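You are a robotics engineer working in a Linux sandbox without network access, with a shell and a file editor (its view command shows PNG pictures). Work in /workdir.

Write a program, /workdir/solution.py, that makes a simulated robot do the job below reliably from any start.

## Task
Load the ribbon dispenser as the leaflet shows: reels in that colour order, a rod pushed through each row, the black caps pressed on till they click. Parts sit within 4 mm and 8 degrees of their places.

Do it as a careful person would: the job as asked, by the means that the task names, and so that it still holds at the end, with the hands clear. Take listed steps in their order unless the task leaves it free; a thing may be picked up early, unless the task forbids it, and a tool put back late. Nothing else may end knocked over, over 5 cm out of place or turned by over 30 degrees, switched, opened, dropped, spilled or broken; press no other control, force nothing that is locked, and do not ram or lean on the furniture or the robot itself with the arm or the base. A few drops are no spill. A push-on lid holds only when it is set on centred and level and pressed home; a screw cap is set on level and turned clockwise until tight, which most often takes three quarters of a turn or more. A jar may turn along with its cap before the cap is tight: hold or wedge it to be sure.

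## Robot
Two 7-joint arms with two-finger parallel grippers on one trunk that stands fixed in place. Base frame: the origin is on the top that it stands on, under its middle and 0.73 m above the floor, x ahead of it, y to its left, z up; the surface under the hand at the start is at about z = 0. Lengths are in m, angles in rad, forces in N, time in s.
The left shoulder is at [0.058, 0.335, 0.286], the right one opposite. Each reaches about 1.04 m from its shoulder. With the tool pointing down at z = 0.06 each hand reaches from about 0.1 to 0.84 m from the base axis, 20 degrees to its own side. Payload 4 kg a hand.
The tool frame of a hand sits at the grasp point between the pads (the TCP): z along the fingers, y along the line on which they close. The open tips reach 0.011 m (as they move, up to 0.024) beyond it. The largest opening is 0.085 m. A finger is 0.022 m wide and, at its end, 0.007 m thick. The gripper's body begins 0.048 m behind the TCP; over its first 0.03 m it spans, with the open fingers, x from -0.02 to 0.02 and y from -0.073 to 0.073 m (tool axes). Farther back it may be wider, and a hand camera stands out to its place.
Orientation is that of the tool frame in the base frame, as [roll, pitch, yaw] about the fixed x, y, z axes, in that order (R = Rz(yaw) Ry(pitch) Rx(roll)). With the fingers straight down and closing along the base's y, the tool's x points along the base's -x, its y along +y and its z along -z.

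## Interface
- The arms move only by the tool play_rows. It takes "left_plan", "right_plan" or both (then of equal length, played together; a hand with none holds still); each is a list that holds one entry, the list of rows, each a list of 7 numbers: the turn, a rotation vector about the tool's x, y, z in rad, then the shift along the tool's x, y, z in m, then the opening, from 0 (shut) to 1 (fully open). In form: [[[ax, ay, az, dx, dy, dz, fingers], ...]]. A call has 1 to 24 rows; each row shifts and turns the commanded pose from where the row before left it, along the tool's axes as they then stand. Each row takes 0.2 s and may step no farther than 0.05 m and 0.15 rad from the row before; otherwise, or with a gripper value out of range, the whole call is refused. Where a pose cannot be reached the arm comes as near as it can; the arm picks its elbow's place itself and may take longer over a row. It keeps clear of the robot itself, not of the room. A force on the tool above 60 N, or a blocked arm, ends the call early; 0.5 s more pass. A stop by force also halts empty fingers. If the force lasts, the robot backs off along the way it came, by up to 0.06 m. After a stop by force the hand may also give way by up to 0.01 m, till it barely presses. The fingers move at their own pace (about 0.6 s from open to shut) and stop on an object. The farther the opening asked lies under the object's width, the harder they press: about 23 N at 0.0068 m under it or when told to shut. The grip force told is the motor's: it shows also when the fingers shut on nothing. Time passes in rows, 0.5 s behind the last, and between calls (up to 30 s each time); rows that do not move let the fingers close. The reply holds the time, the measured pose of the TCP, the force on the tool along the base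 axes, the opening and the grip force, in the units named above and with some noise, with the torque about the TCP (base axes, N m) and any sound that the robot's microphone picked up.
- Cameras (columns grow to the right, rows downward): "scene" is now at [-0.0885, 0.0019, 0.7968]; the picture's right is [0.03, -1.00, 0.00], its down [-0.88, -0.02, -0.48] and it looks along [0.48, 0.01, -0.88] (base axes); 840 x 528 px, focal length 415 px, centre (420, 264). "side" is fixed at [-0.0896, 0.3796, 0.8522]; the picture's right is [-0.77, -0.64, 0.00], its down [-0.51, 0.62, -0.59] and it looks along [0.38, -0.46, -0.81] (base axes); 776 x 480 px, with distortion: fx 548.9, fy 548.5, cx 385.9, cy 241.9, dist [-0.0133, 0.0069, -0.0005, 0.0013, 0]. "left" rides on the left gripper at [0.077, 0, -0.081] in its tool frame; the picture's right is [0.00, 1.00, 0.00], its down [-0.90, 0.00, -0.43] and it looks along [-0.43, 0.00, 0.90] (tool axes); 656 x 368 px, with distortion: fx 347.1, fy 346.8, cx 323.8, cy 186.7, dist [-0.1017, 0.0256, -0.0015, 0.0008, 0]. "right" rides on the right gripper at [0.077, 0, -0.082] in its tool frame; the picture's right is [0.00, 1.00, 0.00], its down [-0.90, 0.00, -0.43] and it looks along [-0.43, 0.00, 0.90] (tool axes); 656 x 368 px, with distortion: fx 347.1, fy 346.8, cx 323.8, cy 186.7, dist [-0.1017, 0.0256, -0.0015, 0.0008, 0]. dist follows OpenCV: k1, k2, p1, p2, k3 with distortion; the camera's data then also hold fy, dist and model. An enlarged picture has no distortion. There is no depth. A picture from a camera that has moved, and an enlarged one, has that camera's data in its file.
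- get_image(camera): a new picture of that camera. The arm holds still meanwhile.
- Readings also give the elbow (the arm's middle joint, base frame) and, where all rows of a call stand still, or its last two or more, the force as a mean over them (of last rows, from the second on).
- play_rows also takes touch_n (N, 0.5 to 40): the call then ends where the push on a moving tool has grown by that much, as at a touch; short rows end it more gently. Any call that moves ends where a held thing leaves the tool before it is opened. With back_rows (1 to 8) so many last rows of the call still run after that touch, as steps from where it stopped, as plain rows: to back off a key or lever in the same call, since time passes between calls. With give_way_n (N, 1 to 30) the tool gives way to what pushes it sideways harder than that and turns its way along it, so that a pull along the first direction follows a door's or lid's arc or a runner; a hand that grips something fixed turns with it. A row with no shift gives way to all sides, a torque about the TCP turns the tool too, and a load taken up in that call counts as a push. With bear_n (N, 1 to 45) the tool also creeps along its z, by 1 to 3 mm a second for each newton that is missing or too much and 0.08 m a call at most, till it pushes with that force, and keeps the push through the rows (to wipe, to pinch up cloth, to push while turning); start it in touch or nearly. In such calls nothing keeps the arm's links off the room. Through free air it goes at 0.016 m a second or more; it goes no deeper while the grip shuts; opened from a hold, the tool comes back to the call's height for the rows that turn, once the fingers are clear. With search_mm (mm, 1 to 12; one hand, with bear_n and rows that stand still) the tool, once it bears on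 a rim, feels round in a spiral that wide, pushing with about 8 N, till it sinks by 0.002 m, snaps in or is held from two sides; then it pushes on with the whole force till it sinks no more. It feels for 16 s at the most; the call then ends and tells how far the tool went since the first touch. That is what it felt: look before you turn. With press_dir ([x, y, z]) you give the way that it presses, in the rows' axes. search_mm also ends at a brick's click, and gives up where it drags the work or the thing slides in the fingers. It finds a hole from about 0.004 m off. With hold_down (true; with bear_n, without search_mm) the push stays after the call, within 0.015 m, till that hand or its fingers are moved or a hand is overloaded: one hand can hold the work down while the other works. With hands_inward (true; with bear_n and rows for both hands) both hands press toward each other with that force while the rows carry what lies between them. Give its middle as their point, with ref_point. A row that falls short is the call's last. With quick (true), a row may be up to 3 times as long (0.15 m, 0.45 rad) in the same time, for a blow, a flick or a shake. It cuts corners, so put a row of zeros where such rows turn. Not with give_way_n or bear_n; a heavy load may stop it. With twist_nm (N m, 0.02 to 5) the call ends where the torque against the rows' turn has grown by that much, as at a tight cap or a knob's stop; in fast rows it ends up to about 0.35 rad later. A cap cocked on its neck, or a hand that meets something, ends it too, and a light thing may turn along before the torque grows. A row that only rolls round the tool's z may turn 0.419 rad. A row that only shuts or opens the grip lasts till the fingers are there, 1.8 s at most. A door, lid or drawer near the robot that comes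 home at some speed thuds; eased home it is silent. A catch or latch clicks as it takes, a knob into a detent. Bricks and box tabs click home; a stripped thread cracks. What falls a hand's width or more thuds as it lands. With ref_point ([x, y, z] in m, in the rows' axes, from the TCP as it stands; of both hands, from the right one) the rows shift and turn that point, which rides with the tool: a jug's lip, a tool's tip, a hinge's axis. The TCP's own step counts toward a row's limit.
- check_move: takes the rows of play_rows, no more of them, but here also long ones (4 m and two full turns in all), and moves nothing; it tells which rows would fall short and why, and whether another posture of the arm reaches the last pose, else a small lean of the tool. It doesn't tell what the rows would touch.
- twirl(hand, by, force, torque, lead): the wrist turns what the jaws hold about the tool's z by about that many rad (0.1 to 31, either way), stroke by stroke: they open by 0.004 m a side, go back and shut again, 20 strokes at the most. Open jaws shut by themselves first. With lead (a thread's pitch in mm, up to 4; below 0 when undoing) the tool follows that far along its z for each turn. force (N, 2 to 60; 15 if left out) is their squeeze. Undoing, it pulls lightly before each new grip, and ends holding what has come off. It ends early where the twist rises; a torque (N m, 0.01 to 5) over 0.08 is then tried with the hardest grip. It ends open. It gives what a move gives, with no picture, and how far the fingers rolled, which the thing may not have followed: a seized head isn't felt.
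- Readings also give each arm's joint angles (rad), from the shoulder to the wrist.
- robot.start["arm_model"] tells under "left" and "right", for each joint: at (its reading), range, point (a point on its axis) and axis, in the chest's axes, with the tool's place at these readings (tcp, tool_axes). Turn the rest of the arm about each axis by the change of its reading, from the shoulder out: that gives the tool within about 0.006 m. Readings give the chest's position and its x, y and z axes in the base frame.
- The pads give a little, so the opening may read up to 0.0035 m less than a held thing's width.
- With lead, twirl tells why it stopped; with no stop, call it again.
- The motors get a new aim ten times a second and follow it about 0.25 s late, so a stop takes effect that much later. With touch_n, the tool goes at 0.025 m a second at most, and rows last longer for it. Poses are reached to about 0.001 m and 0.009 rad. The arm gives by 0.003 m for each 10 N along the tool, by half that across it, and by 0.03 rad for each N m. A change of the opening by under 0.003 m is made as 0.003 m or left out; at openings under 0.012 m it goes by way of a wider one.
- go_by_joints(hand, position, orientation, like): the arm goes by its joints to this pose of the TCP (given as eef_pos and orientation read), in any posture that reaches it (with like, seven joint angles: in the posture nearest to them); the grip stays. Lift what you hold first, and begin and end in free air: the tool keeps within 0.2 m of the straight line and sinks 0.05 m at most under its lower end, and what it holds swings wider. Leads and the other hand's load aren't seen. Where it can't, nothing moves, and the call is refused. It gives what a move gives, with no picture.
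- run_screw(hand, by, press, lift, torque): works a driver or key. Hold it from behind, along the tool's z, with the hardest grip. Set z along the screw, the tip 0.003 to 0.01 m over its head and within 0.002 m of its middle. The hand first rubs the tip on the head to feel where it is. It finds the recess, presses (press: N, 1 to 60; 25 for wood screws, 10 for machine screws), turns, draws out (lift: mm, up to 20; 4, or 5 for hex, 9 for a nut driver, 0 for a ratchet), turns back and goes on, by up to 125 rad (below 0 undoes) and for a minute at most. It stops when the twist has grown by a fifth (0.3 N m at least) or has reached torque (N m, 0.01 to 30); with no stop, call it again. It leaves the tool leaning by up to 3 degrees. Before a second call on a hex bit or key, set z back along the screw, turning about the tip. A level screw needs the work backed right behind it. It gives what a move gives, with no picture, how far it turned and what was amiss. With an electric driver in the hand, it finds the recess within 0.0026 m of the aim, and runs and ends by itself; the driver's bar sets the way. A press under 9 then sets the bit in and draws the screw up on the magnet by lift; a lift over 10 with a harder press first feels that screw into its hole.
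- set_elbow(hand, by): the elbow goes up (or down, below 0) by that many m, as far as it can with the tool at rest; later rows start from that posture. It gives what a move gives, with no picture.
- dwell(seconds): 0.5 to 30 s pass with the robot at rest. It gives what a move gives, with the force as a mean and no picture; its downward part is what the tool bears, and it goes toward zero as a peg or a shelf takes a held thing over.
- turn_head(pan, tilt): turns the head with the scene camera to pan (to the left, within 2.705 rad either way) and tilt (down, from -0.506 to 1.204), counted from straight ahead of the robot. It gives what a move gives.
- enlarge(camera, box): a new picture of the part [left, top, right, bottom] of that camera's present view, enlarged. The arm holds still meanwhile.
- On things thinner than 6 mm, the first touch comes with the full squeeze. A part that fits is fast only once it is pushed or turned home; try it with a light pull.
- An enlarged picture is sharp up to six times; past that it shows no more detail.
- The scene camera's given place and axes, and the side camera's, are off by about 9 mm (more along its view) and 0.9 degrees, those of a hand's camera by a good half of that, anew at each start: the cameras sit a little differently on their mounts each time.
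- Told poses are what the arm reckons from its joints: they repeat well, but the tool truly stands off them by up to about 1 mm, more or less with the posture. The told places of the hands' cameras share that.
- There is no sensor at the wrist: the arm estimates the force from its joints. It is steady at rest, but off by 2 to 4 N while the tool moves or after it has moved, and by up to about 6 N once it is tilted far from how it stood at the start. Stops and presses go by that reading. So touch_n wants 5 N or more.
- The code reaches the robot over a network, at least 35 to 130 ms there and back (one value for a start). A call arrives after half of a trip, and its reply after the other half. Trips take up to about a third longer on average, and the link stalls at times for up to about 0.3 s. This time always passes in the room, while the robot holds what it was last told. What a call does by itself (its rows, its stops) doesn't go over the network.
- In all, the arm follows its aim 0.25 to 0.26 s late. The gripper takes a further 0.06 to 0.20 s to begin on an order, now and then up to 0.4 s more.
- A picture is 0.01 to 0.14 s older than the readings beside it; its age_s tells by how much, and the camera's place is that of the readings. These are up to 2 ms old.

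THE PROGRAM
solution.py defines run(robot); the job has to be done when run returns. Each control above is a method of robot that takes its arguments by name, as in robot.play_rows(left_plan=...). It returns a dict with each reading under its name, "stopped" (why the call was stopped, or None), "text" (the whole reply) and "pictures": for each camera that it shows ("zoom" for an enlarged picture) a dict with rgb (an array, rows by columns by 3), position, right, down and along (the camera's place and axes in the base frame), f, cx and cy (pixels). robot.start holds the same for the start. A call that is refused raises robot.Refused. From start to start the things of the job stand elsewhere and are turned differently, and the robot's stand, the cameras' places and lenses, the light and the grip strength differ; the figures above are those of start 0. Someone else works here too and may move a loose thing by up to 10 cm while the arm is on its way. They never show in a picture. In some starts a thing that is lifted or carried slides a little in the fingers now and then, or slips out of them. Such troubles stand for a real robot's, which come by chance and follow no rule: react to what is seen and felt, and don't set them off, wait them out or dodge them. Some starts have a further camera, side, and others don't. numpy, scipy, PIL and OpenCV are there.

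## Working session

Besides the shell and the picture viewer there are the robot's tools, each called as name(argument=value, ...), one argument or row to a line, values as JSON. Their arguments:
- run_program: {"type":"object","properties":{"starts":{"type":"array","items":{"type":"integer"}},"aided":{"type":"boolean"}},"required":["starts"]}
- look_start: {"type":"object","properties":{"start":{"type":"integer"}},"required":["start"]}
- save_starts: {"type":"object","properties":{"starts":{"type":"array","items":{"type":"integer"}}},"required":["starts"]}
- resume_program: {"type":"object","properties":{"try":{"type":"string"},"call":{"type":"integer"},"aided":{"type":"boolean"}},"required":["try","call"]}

Start 0 reads:
time: 0.0
left_eef_pos: [0.4768, 0.2604, 0.2767]
left_orientation: [-3.14, -0.001, -3.142]
left_wrist_force: [0.0, 0.0, 0.0]
left_ft_torque: [0.0, 0.0, 0.0]
left_width: 0.0853
left_grip_force: 0.0
left_joint angles: [-0.34, 0.389, -0.716, 1.578, 0.262, 1.274, 2.726]
left_elbow: [0.2049, 0.3889, 0.6771]
right_eef_pos: [0.4486, -0.1003, 0.2674]
right_orientation: [-3.142, 0.0, -3.14]
right_wrist_force: [0.0, 0.0, 0.0]
right_ft_torque: [0.0, 0.0, 0.0]
right_width: 0.0853
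right_grip_force: 0.1
right_joint angles: [0.176, 0.428, -0.529, 1.508, 0.222, 1.265, 2.41]
right_elbow: [0.23, -0.3062, 0.67]
chest position: [0.0, 0.0002, 0.286]
chest axes: [[1.0, 0.0004, 0.0], [-0.0004, 1.0, 0.0], [0.0, 0.0, 1.0]]
head pan, tilt: [0.028, 1.068]
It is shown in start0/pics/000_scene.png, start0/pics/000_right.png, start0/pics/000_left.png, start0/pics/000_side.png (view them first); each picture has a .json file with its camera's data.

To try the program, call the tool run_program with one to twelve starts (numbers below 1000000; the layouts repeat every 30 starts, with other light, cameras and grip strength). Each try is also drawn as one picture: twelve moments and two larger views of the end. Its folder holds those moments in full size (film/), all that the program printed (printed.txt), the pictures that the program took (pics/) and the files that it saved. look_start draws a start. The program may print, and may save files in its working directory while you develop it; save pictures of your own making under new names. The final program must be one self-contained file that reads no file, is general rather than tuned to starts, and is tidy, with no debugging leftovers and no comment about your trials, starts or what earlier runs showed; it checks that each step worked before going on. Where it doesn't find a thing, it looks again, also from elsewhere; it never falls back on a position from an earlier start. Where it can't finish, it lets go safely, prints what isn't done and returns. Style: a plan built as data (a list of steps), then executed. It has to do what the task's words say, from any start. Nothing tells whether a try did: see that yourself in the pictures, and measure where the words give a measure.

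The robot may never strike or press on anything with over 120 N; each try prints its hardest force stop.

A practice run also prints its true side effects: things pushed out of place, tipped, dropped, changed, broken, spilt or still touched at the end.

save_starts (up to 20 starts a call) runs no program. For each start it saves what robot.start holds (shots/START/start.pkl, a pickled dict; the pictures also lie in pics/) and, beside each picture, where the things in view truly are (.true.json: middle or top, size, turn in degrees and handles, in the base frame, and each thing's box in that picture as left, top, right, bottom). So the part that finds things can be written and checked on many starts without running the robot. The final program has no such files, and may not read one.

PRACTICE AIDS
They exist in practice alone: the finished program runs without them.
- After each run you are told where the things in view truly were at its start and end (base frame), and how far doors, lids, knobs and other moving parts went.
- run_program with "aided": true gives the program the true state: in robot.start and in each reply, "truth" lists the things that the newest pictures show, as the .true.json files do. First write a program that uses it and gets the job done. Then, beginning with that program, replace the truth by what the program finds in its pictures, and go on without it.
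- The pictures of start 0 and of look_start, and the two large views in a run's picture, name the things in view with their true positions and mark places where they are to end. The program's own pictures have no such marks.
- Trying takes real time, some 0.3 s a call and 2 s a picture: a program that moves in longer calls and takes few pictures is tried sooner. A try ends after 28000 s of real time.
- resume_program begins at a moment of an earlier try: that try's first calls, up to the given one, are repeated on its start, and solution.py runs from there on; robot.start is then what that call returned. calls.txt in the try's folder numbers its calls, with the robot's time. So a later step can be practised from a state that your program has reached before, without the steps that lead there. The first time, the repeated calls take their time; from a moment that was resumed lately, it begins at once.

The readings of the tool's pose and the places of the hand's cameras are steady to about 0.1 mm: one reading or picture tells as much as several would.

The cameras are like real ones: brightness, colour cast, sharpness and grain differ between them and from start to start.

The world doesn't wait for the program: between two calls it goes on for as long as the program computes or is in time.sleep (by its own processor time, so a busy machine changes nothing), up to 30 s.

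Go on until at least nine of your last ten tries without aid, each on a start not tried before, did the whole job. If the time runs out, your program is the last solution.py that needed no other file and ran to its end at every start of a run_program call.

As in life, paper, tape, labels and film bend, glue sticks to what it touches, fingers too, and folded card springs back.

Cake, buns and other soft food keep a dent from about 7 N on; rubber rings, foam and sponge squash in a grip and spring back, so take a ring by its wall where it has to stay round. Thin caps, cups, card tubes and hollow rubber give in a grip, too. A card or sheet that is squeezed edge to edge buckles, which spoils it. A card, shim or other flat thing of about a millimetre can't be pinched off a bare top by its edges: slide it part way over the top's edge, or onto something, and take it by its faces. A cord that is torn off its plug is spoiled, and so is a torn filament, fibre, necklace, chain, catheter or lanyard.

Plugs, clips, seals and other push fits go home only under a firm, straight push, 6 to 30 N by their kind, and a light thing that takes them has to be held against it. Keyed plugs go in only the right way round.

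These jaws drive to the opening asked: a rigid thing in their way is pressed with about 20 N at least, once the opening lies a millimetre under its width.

```bash
cd /workdir; ls -laR . | head -60; cat start0/pics/*.json | head -150; nproc; free -g; python3 -V; pip list 2>/dev/null | head -50
```

```text
.:
total 16
drwxr-xr-x  4 agent agent 4096 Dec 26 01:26 .
drwxr-xr-x 22 root  root  4096 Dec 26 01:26 ..
drwxr-xr-x  2 agent agent 4096 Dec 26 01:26 pics
drwxr-xr-x  3 agent agent 4096 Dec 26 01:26 start0

./pics:
total 8
drwxr-xr-x 2 agent agent 4096 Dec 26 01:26 .
drwxr-xr-x 4 agent agent 4096 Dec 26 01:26 ..

./start0:
total 12
drwxr-xr-x 3 agent agent 4096 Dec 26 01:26 .
drwxr-xr-x 4 agent agent 4096 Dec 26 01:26 ..
drwxr-xr-x 2 agent agent 4096 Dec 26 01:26 pics

./start0/pics:
total 1952
drwxr-xr-x 2 agent agent   4096 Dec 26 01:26 .
drwxr-xr-x 3 agent agent   4096 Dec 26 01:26 ..
-rw-r--r-- 1 agent agent    271 Jan  1  1970 000_left.json
-rw-r--r-- 1 agent agent 338865 Jan  1  1970 000_left.png
-rw-r--r-- 1 agent agent    272 Jan  1  1970 000_right.json
-rw-r--r-- 1 agent agent 360611 Jan  1  1970 000_right.png
-rw-r--r-- 1 agent agent    198 Jan  1  1970 000_scene.json
-rw-r--r-- 1 agent agent 692237 Jan  1  1970 000_scene.png
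-rw-r--r-- 1 agent agent    278 Jan  1  1970 000_side.json
-rw-r--r-- 1 agent agent 570215 Jan  1  1970 000_side.png
{"position": [0.4003, 0.2618, 0.3589], "right": [0.0009, 1.0, -0.002], "down": [0.9035, 0.0, 0.4286], "along": [0.4286, -0.0022, -0.9035], "f": 347.1, "cx": 323.8, "cy": 186.7, "fy": 346.8, "dist": [-0.1017, 0.0256, -0.0015, 0.0008, 0], "model": "radial", "age_s": 0.121}{"position": [0.3719, -0.0998, 0.3482], "right": [-0.0009, 1.0, -0.0003], "down": [0.903, 0.001, 0.4298], "along": [0.4298, 0.0002, -0.903], "f": 347.1, "cx": 323.8, "cy": 186.7, "fy": 346.8, "dist": [-0.1017, 0.0256, -0.0015, 0.0008, 0], "model": "radial", "age_s": 0.13}{"position": [-0.0885, 0.0019, 0.7968], "right": [0.0277, -0.9996, 0.0], "down": [-0.8757, -0.0243, -0.4823], "along": [0.4821, 0.0134, -0.876], "f": 415.2, "cx": 420.0, "cy": 264.0, "age_s": 0.137}{"position": [-0.0896, 0.3796, 0.8522], "right": [-0.7703, -0.6377, 0.0], "down": [-0.5145, 0.6216, -0.5907], "along": [0.3767, -0.455, -0.8069], "f": 548.9, "cx": 385.9, "cy": 241.9, "fy": 548.5, "dist": [-0.0133, 0.0069, -0.0005, 0.0013, 0], "model": "radial", "age_s": 0.133}2
               total        used        free      shared  buff/cache   available
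Mem:               3           0           3           0           0           3
Swap:              0           0           0
Python 3.13.15
```

View /workdir/start0/pics/000_scene.png

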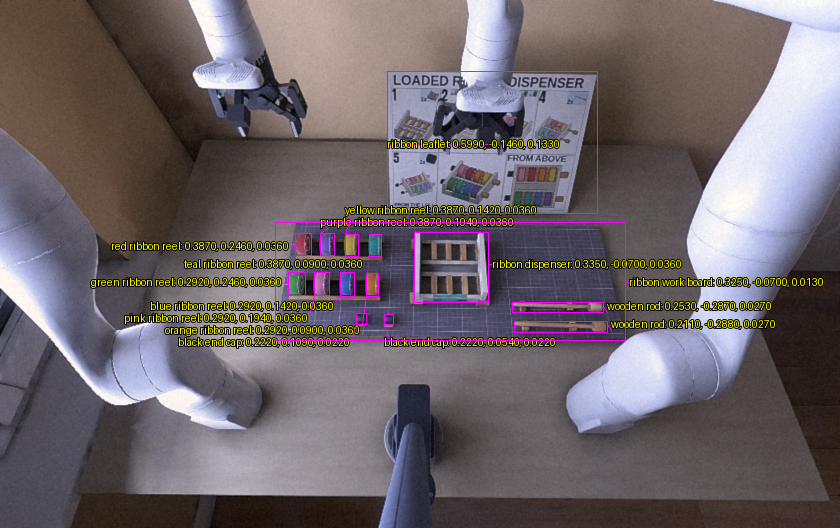

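View /workdir/start0/pics/000_right.png

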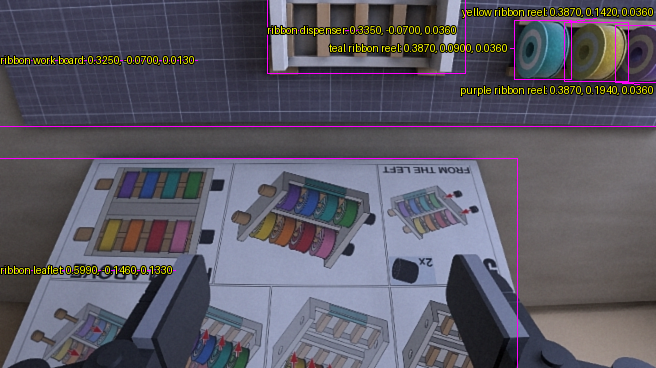

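View /workdir/start0/pics/000_left.png

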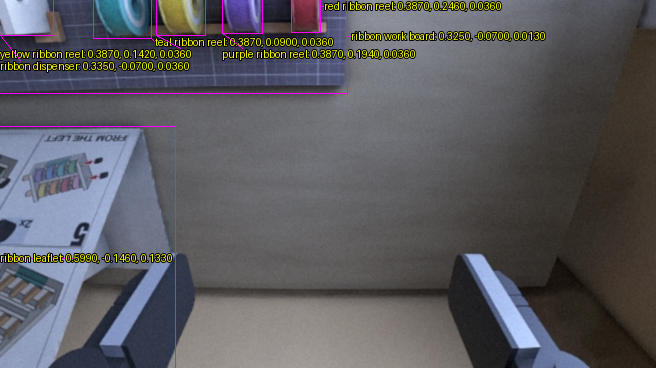

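View /workdir/start0/pics/000_side.png

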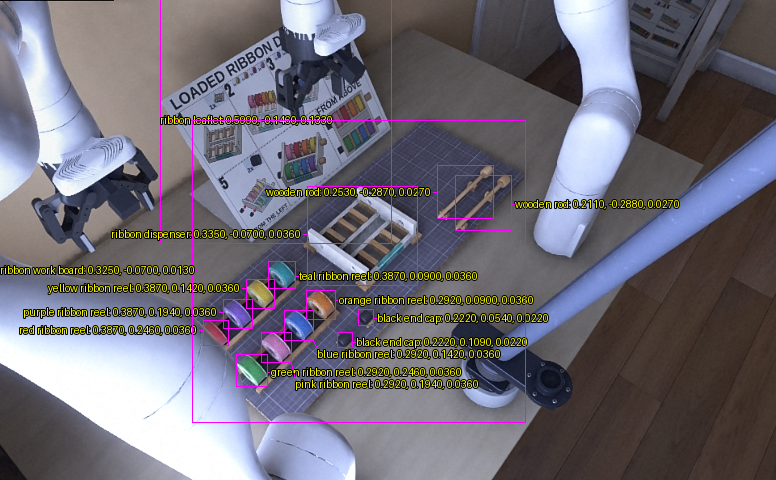

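save_starts(
  starts=[0,1,2,3,4,5,6,7,8,9,10,11,12,13,14,15,16,17,18,19],
)

```text
shots/0: start.pkl, pics/000_scene.true.json, pics/000_right.true.json, pics/000_left.true.json, pics/000_side.true.json
shots/1: start.pkl, pics/000_scene.true.json, pics/000_right.true.json, pics/000_left.true.json, pics/000_side.true.json
shots/2: start.pkl, pics/000_scene.true.json, pics/000_right.true.json, pics/000_left.true.json, pics/000_side.true.json
shots/3: start.pkl, pics/000_scene.true.json, pics/000_right.true.json, pics/000_left.true.json, pics/000_side.true.json
shots/4: start.pkl, pics/000_scene.true.json, pics/000_right.true.json, pics/000_left.true.json, pics/000_side.true.json
shots/5: start.pkl, pics/000_scene.true.json, pics/000_right.true.json, pics/000_left.true.json, pics/000_side.true.json
shots/6: start.pkl, pics/000_scene.true.json, pics/000_right.true.json, pics/000_left.true.json, pics/000_side.true.json
shots/7: start.pkl, pics/000_scene.true.json, pics/000_right.true.json, pics/000_left.true.json, pics/000_side.true.json
shots/8: start.pkl, pics/000_scene.true.json, pics/000_right.true.json, pics/000_left.true.json, pics/000_side.true.json
shots/9: start.pkl, pics/000_scene.true.json, pics/000_right.true.json, pics/000_left.true.json, pics/000_side.true.json
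shots/10: start.pkl, pics/000_scene.true.json, pics/000_right.true.json, pics/000_left.true.json, pics/000_side.true.json
shots/11: start.pkl, pics/000_scene.true.json, pics/000_right.true.json, pics/000_left.true.json, pics/000_side.true.json
shots/12: start.pkl, pics/000_scene.true.json, pics/000_right.true.json, pics/000_left.true.json, pics/000_side.true.json
shots/13: start.pkl, pics/000_scene.true.json, pics/000_right.true.json, pics/000_left.true.json, pics/000_side.true.json
shots/14: start.pkl, pics/000_scene.true.json, pics/000_right.true.json, pics/000_left.true.json, pics/000_side.true.json
shots/15: start.pkl, pics/000_scene.true.json, pics/000_right.true.json, pics/000_left.true.json, pics/000_side.true.json
shots/16: start.pkl, pics/000_scene.true.json, pics/000_right.true.json, pics/000_left.true.json, pics/000_side.true.json
shots/17: start.pkl, pics/000_scene.true.json, pics/000_right.true.json, pics/000_left.true.json, pics/000_side.true.json
shots/18: start.pkl, pics/000_scene.true.json, pics/000_right.true.json, pics/000_left.true.json, pics/000_side.true.json
shots/19: start.pkl, pics/000_scene.true.json, pics/000_right.true.json, pics/000_left.true.json, pics/000_side.true.json
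```

```bash
cd /workdir; ls -R shots | head -40; cat shots/0/pics/*scene*.true.json; python3 -c "
import pickle
d=pickle.load(open('shots/0/start.pkl','rb'))
for k,v in d.items():
    if k=='pictures': print({c:{a:(b if a!='rgb' else b.shape) for a,b in p.items()} for c,p in v.items()})
    else: print(k,v)
"; python3 -c "
import numpy, scipy, cv2, PIL; print(numpy.__version__, scipy.__version__, cv2.__version__, PIL.__version__)"
```

```text
shots:
0
1
10
11
12
13
14
15
16
17
18
19
2
3
4
5
6
7
8
9

shots/0:
pics
start.pkl

shots/0/pics:
000_left.json
000_left.png
000_left.true.json
000_right.json
000_right.png
000_right.true.json
000_scene.json
000_scene.png
000_scene.true.json
000_side.json
000_side.png
000_side.true.json

{"time_s": 0.0, "things": [{"name": "green ribbon reel", "centre": [0.292, 0.246, 0.036], "size": [0.048, 0.048, 0.02], "yaw": 0.0, "tilt": 90, "foot_top_z": [0.01, 0.062], "box": [288, 272, 305, 295]}, {"name": "teal ribbon reel", "centre": [0.387, 0.09, 0.036], "size": [0.048, 0.048, 0.02], "yaw": 0.0, "tilt": 90, "foot_top_z": [0.01, 0.062], "box": [369, 234, 381, 256]}, {"name": "blue ribbon reel", "centre": [0.292, 0.142, 0.036], "size": [0.048, 0.048, 0.02], "yaw": 0.0, "tilt": 90, "foot_top_z": [0.01, 0.062], "box": [340, 272, 354, 296]}, {"name": "purple ribbon reel", "centre": [0.387, 0.194, 0.036], "size": [0.048, 0.048, 0.02], "yaw": 0.0, "tilt": 90, "foot_top_z": [0.01, 0.062], "box": [320, 233, 334, 255]}, {"name": "wooden rod", "centre": [0.253, -0.287, 0.027], "size": [0.02, 0.02, 0.183], "yaw": -157.0, "tilt": 87, "foot_top_z": [0.011, 0.043], "box": [512, 302, 603, 312]}, {"name": "pink ribbon reel", "centre": [0.292, 0.194, 0.036], "size": [0.048, 0.048, 0.02], "yaw": 0.0, "tilt": 90, "foot_top_z": [0.01, 0.062], "box": [314, 272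, 329, 295]}, {"name": "red ribbon reel", "centre": [0.387, 0.246, 0.036], "size": [0.048, 0.048, 0.02], "yaw": 0.0, "tilt": 90, "foot_top_z": [0.01, 0.062], "box": [295, 233, 311, 255]}, {"name": "orange ribbon reel", "centre": [0.292, 0.09, 0.036], "size": [0.048, 0.048, 0.02], "yaw": 0.0, "tilt": 90, "foot_top_z": [0.01, 0.062], "box": [366, 273, 378, 296]}, {"name": "yellow ribbon reel", "centre": [0.387, 0.142, 0.036], "size": [0.048, 0.048, 0.02], "yaw": 0.0, "tilt": 90, "foot_top_z": [0.01, 0.062], "box": [345, 234, 358, 256]}, {"name": "wooden rod", "centre": [0.211, -0.288, 0.027], "size": [0.02, 0.02, 0.183], "yaw": -157.0, "tilt": 87, "foot_top_z": [0.011, 0.043], "box": [514, 321, 607, 332]}, {"name": "black end cap", "centre": [0.222, 0.054, 0.022], "size": [0.02, 0.019, 0.018], "yaw": 0.0, "tilt": 90, "foot_top_z": [0.01, 0.033], "box": [384, 314, 393, 324]}, {"name": "black end cap", "centre": [0.222, 0.109, 0.022], "size": [0.02, 0.019, 0.018], "yaw": 0.0, "tilt": 90, "foot_top_z": [0.01, 0.033], "box": [356, 313, 366, 324]}, {"name": "ribbon leaflet", "centre": [0.599, -0.146, 0.133], "size": [0.42, 0.193, 0.265], "yaw": -90.0, "tilt": 0, "foot_top_z": [0.0, 0.265], "box": [387, 71, 597, 213]}, {"name": "ribbon dispenser", "centre": [0.335, -0.07, 0.036], "size": [0.146, 0.14, 0.048], "yaw": -90.0, "tilt": 0, "foot_top_z": [0.012, 0.06], "box": [414, 232, 488, 302]}, {"name": "ribbon work board", "centre": [0.325, -0.07, 0.013], "size": [0.7, 0.27, 0.026], "yaw": -90.0, "tilt": 0, "foot_top_z": [0.0, 0.026], "box": [275, 222, 625, 340]}]}stopped None
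text time: 0.0
left_eef_pos: [0.4768, 0.2604, 0.2767]
left_orientation: [-3.14, -0.001, -3.142]
left_wrist_force: [0.0, 0.0, 0.0]
left_ft_torque: [0.0, 0.0, 0.0]
left_width: 0.0853
left_grip_force: 0.0
left_joint angles: [-0.34, 0.389, -0.716, 1.578, 0.262, 1.274, 2.726]
left_elbow: [0.2049, 0.3889, 0.6771]
right_eef_pos: [0.4486, -0.1003, 0.2674]
right_orientation: [-3.142, 0.0, -3.14]
right_wrist_force: [0.0, 0.0, 0.0]
right_ft_torque: [0.0, 0.0, 0.0]
right_width: 0.0853
right_grip_force: 0.1
right_joint angles: [0.176, 0.428, -0.529, 1.508, 0.222, 1.265, 2.41]
right_elbow: [0.23, -0.3062, 0.67]
chest position: [0.0, 0.0002, 0.286]
chest axes: [[1.0, 0.0004, 0.0], [-0.0004, 1.0, 0.0], [0.0, 0.0, 1.0]]
head pan, tilt: [0.028, 1.068]
time 0.0
left_eef_pos [0.4768, 0.2604, 0.2767]
left_orientation [-3.14, -0.001, -3.142]
left_wrist_force [0.0, 0.0, 0.0]
left_ft_torque [0.0, 0.0, 0.0]
left_width 0.0853
left_grip_force 0.0
left_joint angles [-0.34, 0.389, -0.716, 1.578, 0.262, 1.274, 2.726]
left_elbow [0.2049, 0.3889, 0.6771]
right_eef_pos [0.4486, -0.1003, 0.2674]
right_orientation [-3.142, 0.0, -3.14]
right_wrist_force [0.0, 0.0, 0.0]
right_ft_torque [0.0, 0.0, 0.0]
right_width 0.0853
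right_grip_force 0.1
right_joint angles [0.176, 0.428, -0.529, 1.508, 0.222, 1.265, 2.41]
right_elbow [0.23, -0.3062, 0.67]
chest position [0.0, 0.0002, 0.286]
chest axes [[1.0, 0.0004, 0.0], [-0.0004, 1.0, 0.0], [0.0, 0.0, 1.0]]
head pan, tilt [0.028, 1.068]
{'scene': {'position': array([-0.0885,  0.0019,  0.7968]), 'right': array([ 0.0277, -0.9996,  0.    ]), 'down': array([-0.8757, -0.0243, -0.4823]), 'along': array([ 0.4821,  0.0134, -0.876 ]), 'f': 415.2, 'cx': 420.0, 'cy': 264.0, 'age_s': 0.137, 'rgb': (528, 840, 3)}, 'right': {'position': array([ 0.3719, -0.0998,  0.3482]), 'right': array([-9.e-04,  1.e+00, -3.e-04]), 'down': array([0.903 , 0.001 , 0.4298]), 'along': array([ 4.298e-01,  2.000e-04, -9.030e-01]), 'f': 347.1, 'cx': 323.8, 'cy': 186.7, 'fy': 346.8, 'dist': array([-0.1017,  0.0256, -0.0015,  0.0008,  0.    ]), 'model': 'radial', 'age_s': 0.13, 'rgb': (368, 656, 3)}, 'left': {'position': array([0.4003, 0.2618, 0.3589]), 'right': array([ 9.e-04,  1.e+00, -2.e-03]), 'down': array([0.9035, 0.    , 0.4286]), 'along': array([ 0.4286, -0.0022, -0.9035]), 'f': 347.1, 'cx': 323.8, 'cy': 186.7, 'fy': 346.8, 'dist': array([-0.1017,  0.0256, -0.0015,  0.0008,  0.    ]), 'model': 'radial', 'age_s': 0.121, 'rgb': (368, 656, 3)}, 'side': {'position': array([-0.0896,  0.3796,  0.8522]), 'right': array([-0.7703, -0.6377,  0.    ]), 'down': array([-0.5145,  0.6216, -0.5907]), 'along': array([ 0.3767, -0.455 , -0.8069]), 'f': 548.9, 'cx': 385.9, 'cy': 241.9, 'fy': 548.5, 'dist': array([-0.0133,  0.0069, -0.0005,  0.0013,  0.    ]), 'model': 'radial', 'age_s': 0.133, 'rgb': (480, 776, 3)}}
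arm_model {'left': {'at': [-0.34016, 0.38956, -0.71646, 1.57795, 0.26162, 1.27374, 2.7262], 'range': [[-3.05433, 3.05433], [-2.19911, 2.19911], [-3.05433, 3.05433], [0.03491, 2.53073], [-3.05433, 3.05433], [-2.04204, 2.04204], [-3.05433, 3.05433]], 'point': [[0.06, 0.33, -0.1283], [0.0582, 0.3351, 0.0], [0.1314, 0.3677, 0.1947], [0.2047, 0.3886, 0.3909], [0.3848, 0.302, 0.3314], [0.4774, 0.2608, 0.3003], [0.4771, 0.2604, 0.1329]], 'axis': [[0.0, 0.0, -1.0], [-0.3336, 0.9427, 0.0], [0.358, 0.1267, 0.9251], [0.3211, 0.9136, -0.2494], [0.8742, -0.3872, -0.293], [0.4044, 0.9146, -0.0021], [-0.0012, -0.0018, -1.0]], 'slides': [False, False, False, False, False, False, False], 'tcp': [0.4769, 0.2601, -0.0092], 'tool_axes': [[-1.0, 0.0009, 0.0012], [0.0009, 1.0, -0.0018], [-0.0012, -0.0018, -1.0]]}, 'right': {'at': [0.1761, 0.42726, -0.52936, 1.50884, 0.22113, 1.26554, 2.4096], 'range': [[-3.05433, 3.05433], [-2.19911, 2.19911], [-3.05433, 3.05433], [0.03491, 2.53073], [-3.05433, 3.05433], [-2.04204, 2.04204], [-3.05433, 3.05433]], 'point': [[0.06, -0.33, -0.1283], [0.0609, -0.3353, 0.0], [0.1479, -0.3263, 0.1915], [0.2298, -0.3061, 0.3843], [0.3738, -0.1682, 0.323], [0.4487, -0.1005, 0.2912], [0.4486, -0.1004, 0.1237]], 'axis': [[0.0, 0.0, 1.0], [-0.1752, 0.9845, 0.0], [-0.4079, -0.0726, -0.9101], [-0.6037, 0.7692, 0.2092], [-0.7089, -0.6381, 0.3006], [-0.669, 0.7433, 0.0001], [0.0, 0.0, 1.0]], 'slides': [False, False, False, False, False, False, False], 'tcp': [0.4486, -0.1004, -0.0183], 'tool_axes': [[-1.0, -0.0009, 0.0], [-0.0009, 1.0, 0.0], [0.0, 0.0, -1.0]]}}
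2.3.5 1.16.1 4.12.0 12.3.0
```

save_starts(
  starts=[20,21,22,23,24,25,26,27,28,29],
)

```text
shots/20: start.pkl, pics/000_scene.true.json, pics/000_right.true.json, pics/000_left.true.json, pics/000_side.true.json
shots/21: start.pkl, pics/000_scene.true.json, pics/000_right.true.json, pics/000_left.true.json, pics/000_side.true.json
shots/22: start.pkl, pics/000_scene.true.json, pics/000_right.true.json, pics/000_left.true.json, pics/000_side.true.json
shots/23: start.pkl, pics/000_scene.true.json, pics/000_right.true.json, pics/000_left.true.json, pics/000_side.true.json
shots/24: start.pkl, pics/000_scene.true.json, pics/000_right.true.json, pics/000_left.true.json, pics/000_side.true.json
shots/25: start.pkl, pics/000_scene.true.json, pics/000_right.true.json, pics/000_left.true.json, pics/000_side.true.json
shots/26: start.pkl, pics/000_scene.true.json, pics/000_right.true.json, pics/000_left.true.json, pics/000_side.true.json
shots/27: start.pkl, pics/000_scene.true.json, pics/000_right.true.json, pics/000_left.true.json, pics/000_side.true.json
shots/28: start.pkl, pics/000_scene.true.json, pics/000_right.true.json, pics/000_left.true.json, pics/000_side.true.json
shots/29: start.pkl, pics/000_scene.true.json, pics/000_right.true.json, pics/000_left.true.json, pics/000_side.true.json
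```

```bash
cd /workdir; mkdir -p v; cat > tools_m.py <<'E'
from PIL import Image
import sys
def mont(files, cols, out, scale=1.0, crop=None):
    ims=[Image.open(f).convert('RGB') if isinstance(f,str) else Image.fromarray(f) for f in files]
    if crop: ims=[i.crop(crop) for i in ims]
    ims=[i.resize((int(i.width*scale),int(i.height*scale)),Image.LANCZOS) for i in ims]
    w=max(i.width for i in ims);h=max(i.height for i in ims)
    rows=(len(ims)+cols-1)//cols
    M=Image.new('RGB',(w*cols,h*rows))
    for k,i in enumerate(ims): M.paste(i,((k%cols)*w,(k//cols)*h))
    M.save(out)
E
python3 -c "
from tools_m import *
mont([f'shots/{i}/pics/000_scene.png' for i in range(12)],3,'v/a.png',0.75)
"
python3 - <<'E'
import json,pickle
for s in range(30):
    T={}
    import glob
    t=json.load(open(f'/workdir/shots/{s}/pics/000_scene.true.json'))['things']
    d=pickle.load(open(f'/workdir/shots/{s}/start.pkl','rb'))
    print(s, list(d['pictures']), d['left_eef_pos'],d['right_eef_pos'], d['head pan, tilt'])
    for x in sorted(t,key=lambda x:x['name']):
        if 'reel' in x['name']: continue
        print('   ',x['name'],x['centre'],x['size'],x['yaw'],x['tilt'])
    print('   ',sorted([(x['centre'][0],x['centre'][1],x['name'].split()[0]) for x in t if 'reel' in x['name']]))
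    if s>4: break
E
```

```text
0 ['scene', 'right', 'left', 'side'] [0.4768, 0.2604, 0.2767] [0.4486, -0.1003, 0.2674] [0.028, 1.068]
    black end cap [0.222, 0.054, 0.022] [0.02, 0.019, 0.018] 0.0 90
    black end cap [0.222, 0.109, 0.022] [0.02, 0.019, 0.018] 0.0 90
    ribbon dispenser [0.335, -0.07, 0.036] [0.146, 0.14, 0.048] -90.0 0
    ribbon leaflet [0.599, -0.146, 0.133] [0.42, 0.193, 0.265] -90.0 0
    ribbon work board [0.325, -0.07, 0.013] [0.7, 0.27, 0.026] -90.0 0
    wooden rod [0.253, -0.287, 0.027] [0.02, 0.02, 0.183] -157.0 87
    wooden rod [0.211, -0.288, 0.027] [0.02, 0.02, 0.183] -157.0 87
    [(0.292, 0.09, 'orange'), (0.292, 0.142, 'blue'), (0.292, 0.194, 'pink'), (0.292, 0.246, 'green'), (0.387, 0.09, 'teal'), (0.387, 0.142, 'yellow'), (0.387, 0.194, 'purple'), (0.387, 0.246, 'red')]
1 ['scene', 'right', 'left', 'side'] [0.3825, 0.5339, 0.3523] [0.3758, 0.0024, 0.3427] [0.023, 1.093]
    black end cap [0.222, 0.154, 0.022] [0.02, 0.019, 0.018] 0.0 90
    black end cap [0.222, 0.209, 0.022] [0.02, 0.019, 0.018] 0.0 90
    ribbon dispenser [0.335, 0.03, 0.036] [0.146, 0.14, 0.048] -90.0 0
    ribbon leaflet [0.599, -0.017, 0.133] [0.42, 0.193, 0.265] -86.0 0
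    ribbon work board [0.325, 0.03, 0.013] [0.7, 0.27, 0.026] -90.0 0
    wooden rod [0.253, -0.188, 0.027] [0.02, 0.02, 0.183] -157.0 87
    wooden rod [0.211, -0.188, 0.027] [0.02, 0.02, 0.183] -157.0 87
    [(0.292, 0.19, 'orange'), (0.292, 0.242, 'blue'), (0.292, 0.294, 'pink'), (0.292, 0.346, 'green'), (0.387, 0.19, 'teal'), (0.387, 0.242, 'yellow'), (0.387, 0.294, 'purple'), (0.387, 0.346, 'red')]
2 ['scene', 'right', 'left', 'side'] [0.4237, 0.4784, 0.2793] [0.3751, 0.0309, 0.3324] [-0.012, 1.136]
    black end cap [0.172, 0.104, 0.022] [0.02, 0.019, 0.018] 0.0 90
    black end cap [0.172, 0.159, 0.022] [0.02, 0.019, 0.018] 0.0 90
    ribbon dispenser [0.285, -0.02, 0.036] [0.146, 0.14, 0.048] -90.0 0
    ribbon leaflet [0.558, 0.0, 0.133] [0.42, 0.193, 0.265] -89.0 0
    ribbon work board [0.275, -0.02, 0.013] [0.7, 0.27, 0.026] -90.0 0
    wooden rod [0.203, -0.238, 0.027] [0.02, 0.02, 0.183] -157.0 87
    wooden rod [0.161, -0.238, 0.027] [0.02, 0.02, 0.183] -157.0 87
    [(0.242, 0.14, 'orange'), (0.242, 0.192, 'blue'), (0.242, 0.244, 'pink'), (0.242, 0.296, 'green'), (0.337, 0.14, 'teal'), (0.337, 0.192, 'yellow'), (0.337, 0.244, 'purple'), (0.337, 0.296, 'red')]
3 ['scene', 'right', 'left', 'side'] [0.4338, 0.4573, 0.3467] [0.3731, 0.0504, 0.3351] [0.138, 1.098]
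    black end cap [0.222, 0.204, 0.022] [0.02, 0.019, 0.018] 0.0 90
    black end cap [0.222, 0.259, 0.022] [0.02, 0.019, 0.018] 0.0 90
    ribbon dispenser [0.335, 0.08, 0.036] [0.146, 0.14, 0.048] -90.0 0
    ribbon leaflet [0.596, 0.028, 0.133] [0.42, 0.193, 0.265] -93.0 0
    ribbon work board [0.325, 0.08, 0.013] [0.7, 0.27, 0.026] -90.0 0
    wooden rod [0.253, -0.138, 0.027] [0.02, 0.02, 0.183] -157.0 87
    wooden rod [0.211, -0.138, 0.027] [0.02, 0.02, 0.183] -157.0 87
    [(0.292, 0.24, 'orange'), (0.292, 0.292, 'blue'), (0.292, 0.344, 'pink'), (0.292, 0.396, 'green'), (0.387, 0.24, 'teal'), (0.387, 0.292, 'yellow'), (0.387, 0.344, 'purple'), (0.387, 0.396, 'red')]
4 ['scene', 'right', 'left', 'side'] [0.4451, 0.4444, 0.2661] [0.3752, 0.026, 0.3481] [-0.023, 1.138]
    black end cap [0.172, 0.104, 0.022] [0.02, 0.019, 0.018] 0.0 90
    black end cap [0.172, 0.159, 0.022] [0.02, 0.019, 0.018] 0.0 90
    ribbon dispenser [0.285, -0.02, 0.036] [0.146, 0.14, 0.048] -90.0 0
    ribbon leaflet [0.554, 0.026, 0.133] [0.42, 0.193, 0.265] -87.0 0
    ribbon work board [0.275, -0.02, 0.013] [0.7, 0.27, 0.026] -90.0 0
    wooden rod [0.203, -0.238, 0.027] [0.02, 0.02, 0.183] -157.0 87
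    wooden rod [0.161, -0.238, 0.027] [0.02, 0.02, 0.183] -157.0 87
    [(0.242, 0.14, 'orange'), (0.242, 0.192, 'blue'), (0.242, 0.244, 'pink'), (0.242, 0.296, 'green'), (0.337, 0.14, 'teal'), (0.337, 0.192, 'yellow'), (0.337, 0.244, 'purple'), (0.337, 0.296, 'red')]
5 ['scene', 'right', 'left', 'side'] [0.4335, 0.4465, 0.3274] [0.3764, 0.0134, 0.3493] [0.244, 1.115]
    black end cap [0.222, 0.154, 0.022] [0.02, 0.019, 0.018] 0.0 90
    black end cap [0.222, 0.209, 0.022] [0.02, 0.019, 0.018] 0.0 90
    ribbon dispenser [0.335, 0.03, 0.036] [0.146, 0.14, 0.048] -90.0 0
    ribbon leaflet [0.601, 0.055, 0.133] [0.42, 0.193, 0.265] -89.0 0
    ribbon work board [0.325, 0.03, 0.013] [0.7, 0.27, 0.026] -90.0 0
    wooden rod [0.253, -0.187, 0.027] [0.02, 0.02, 0.183] -157.0 87
    wooden rod [0.211, -0.188, 0.027] [0.02, 0.02, 0.183] -157.0 87
    [(0.292, 0.19, 'orange'), (0.292, 0.242, 'blue'), (0.292, 0.294, 'pink'), (0.292, 0.346, 'green'), (0.387, 0.19, 'teal'), (0.387, 0.242, 'yellow'), (0.387, 0.294, 'purple'), (0.387, 0.346, 'red')]
```

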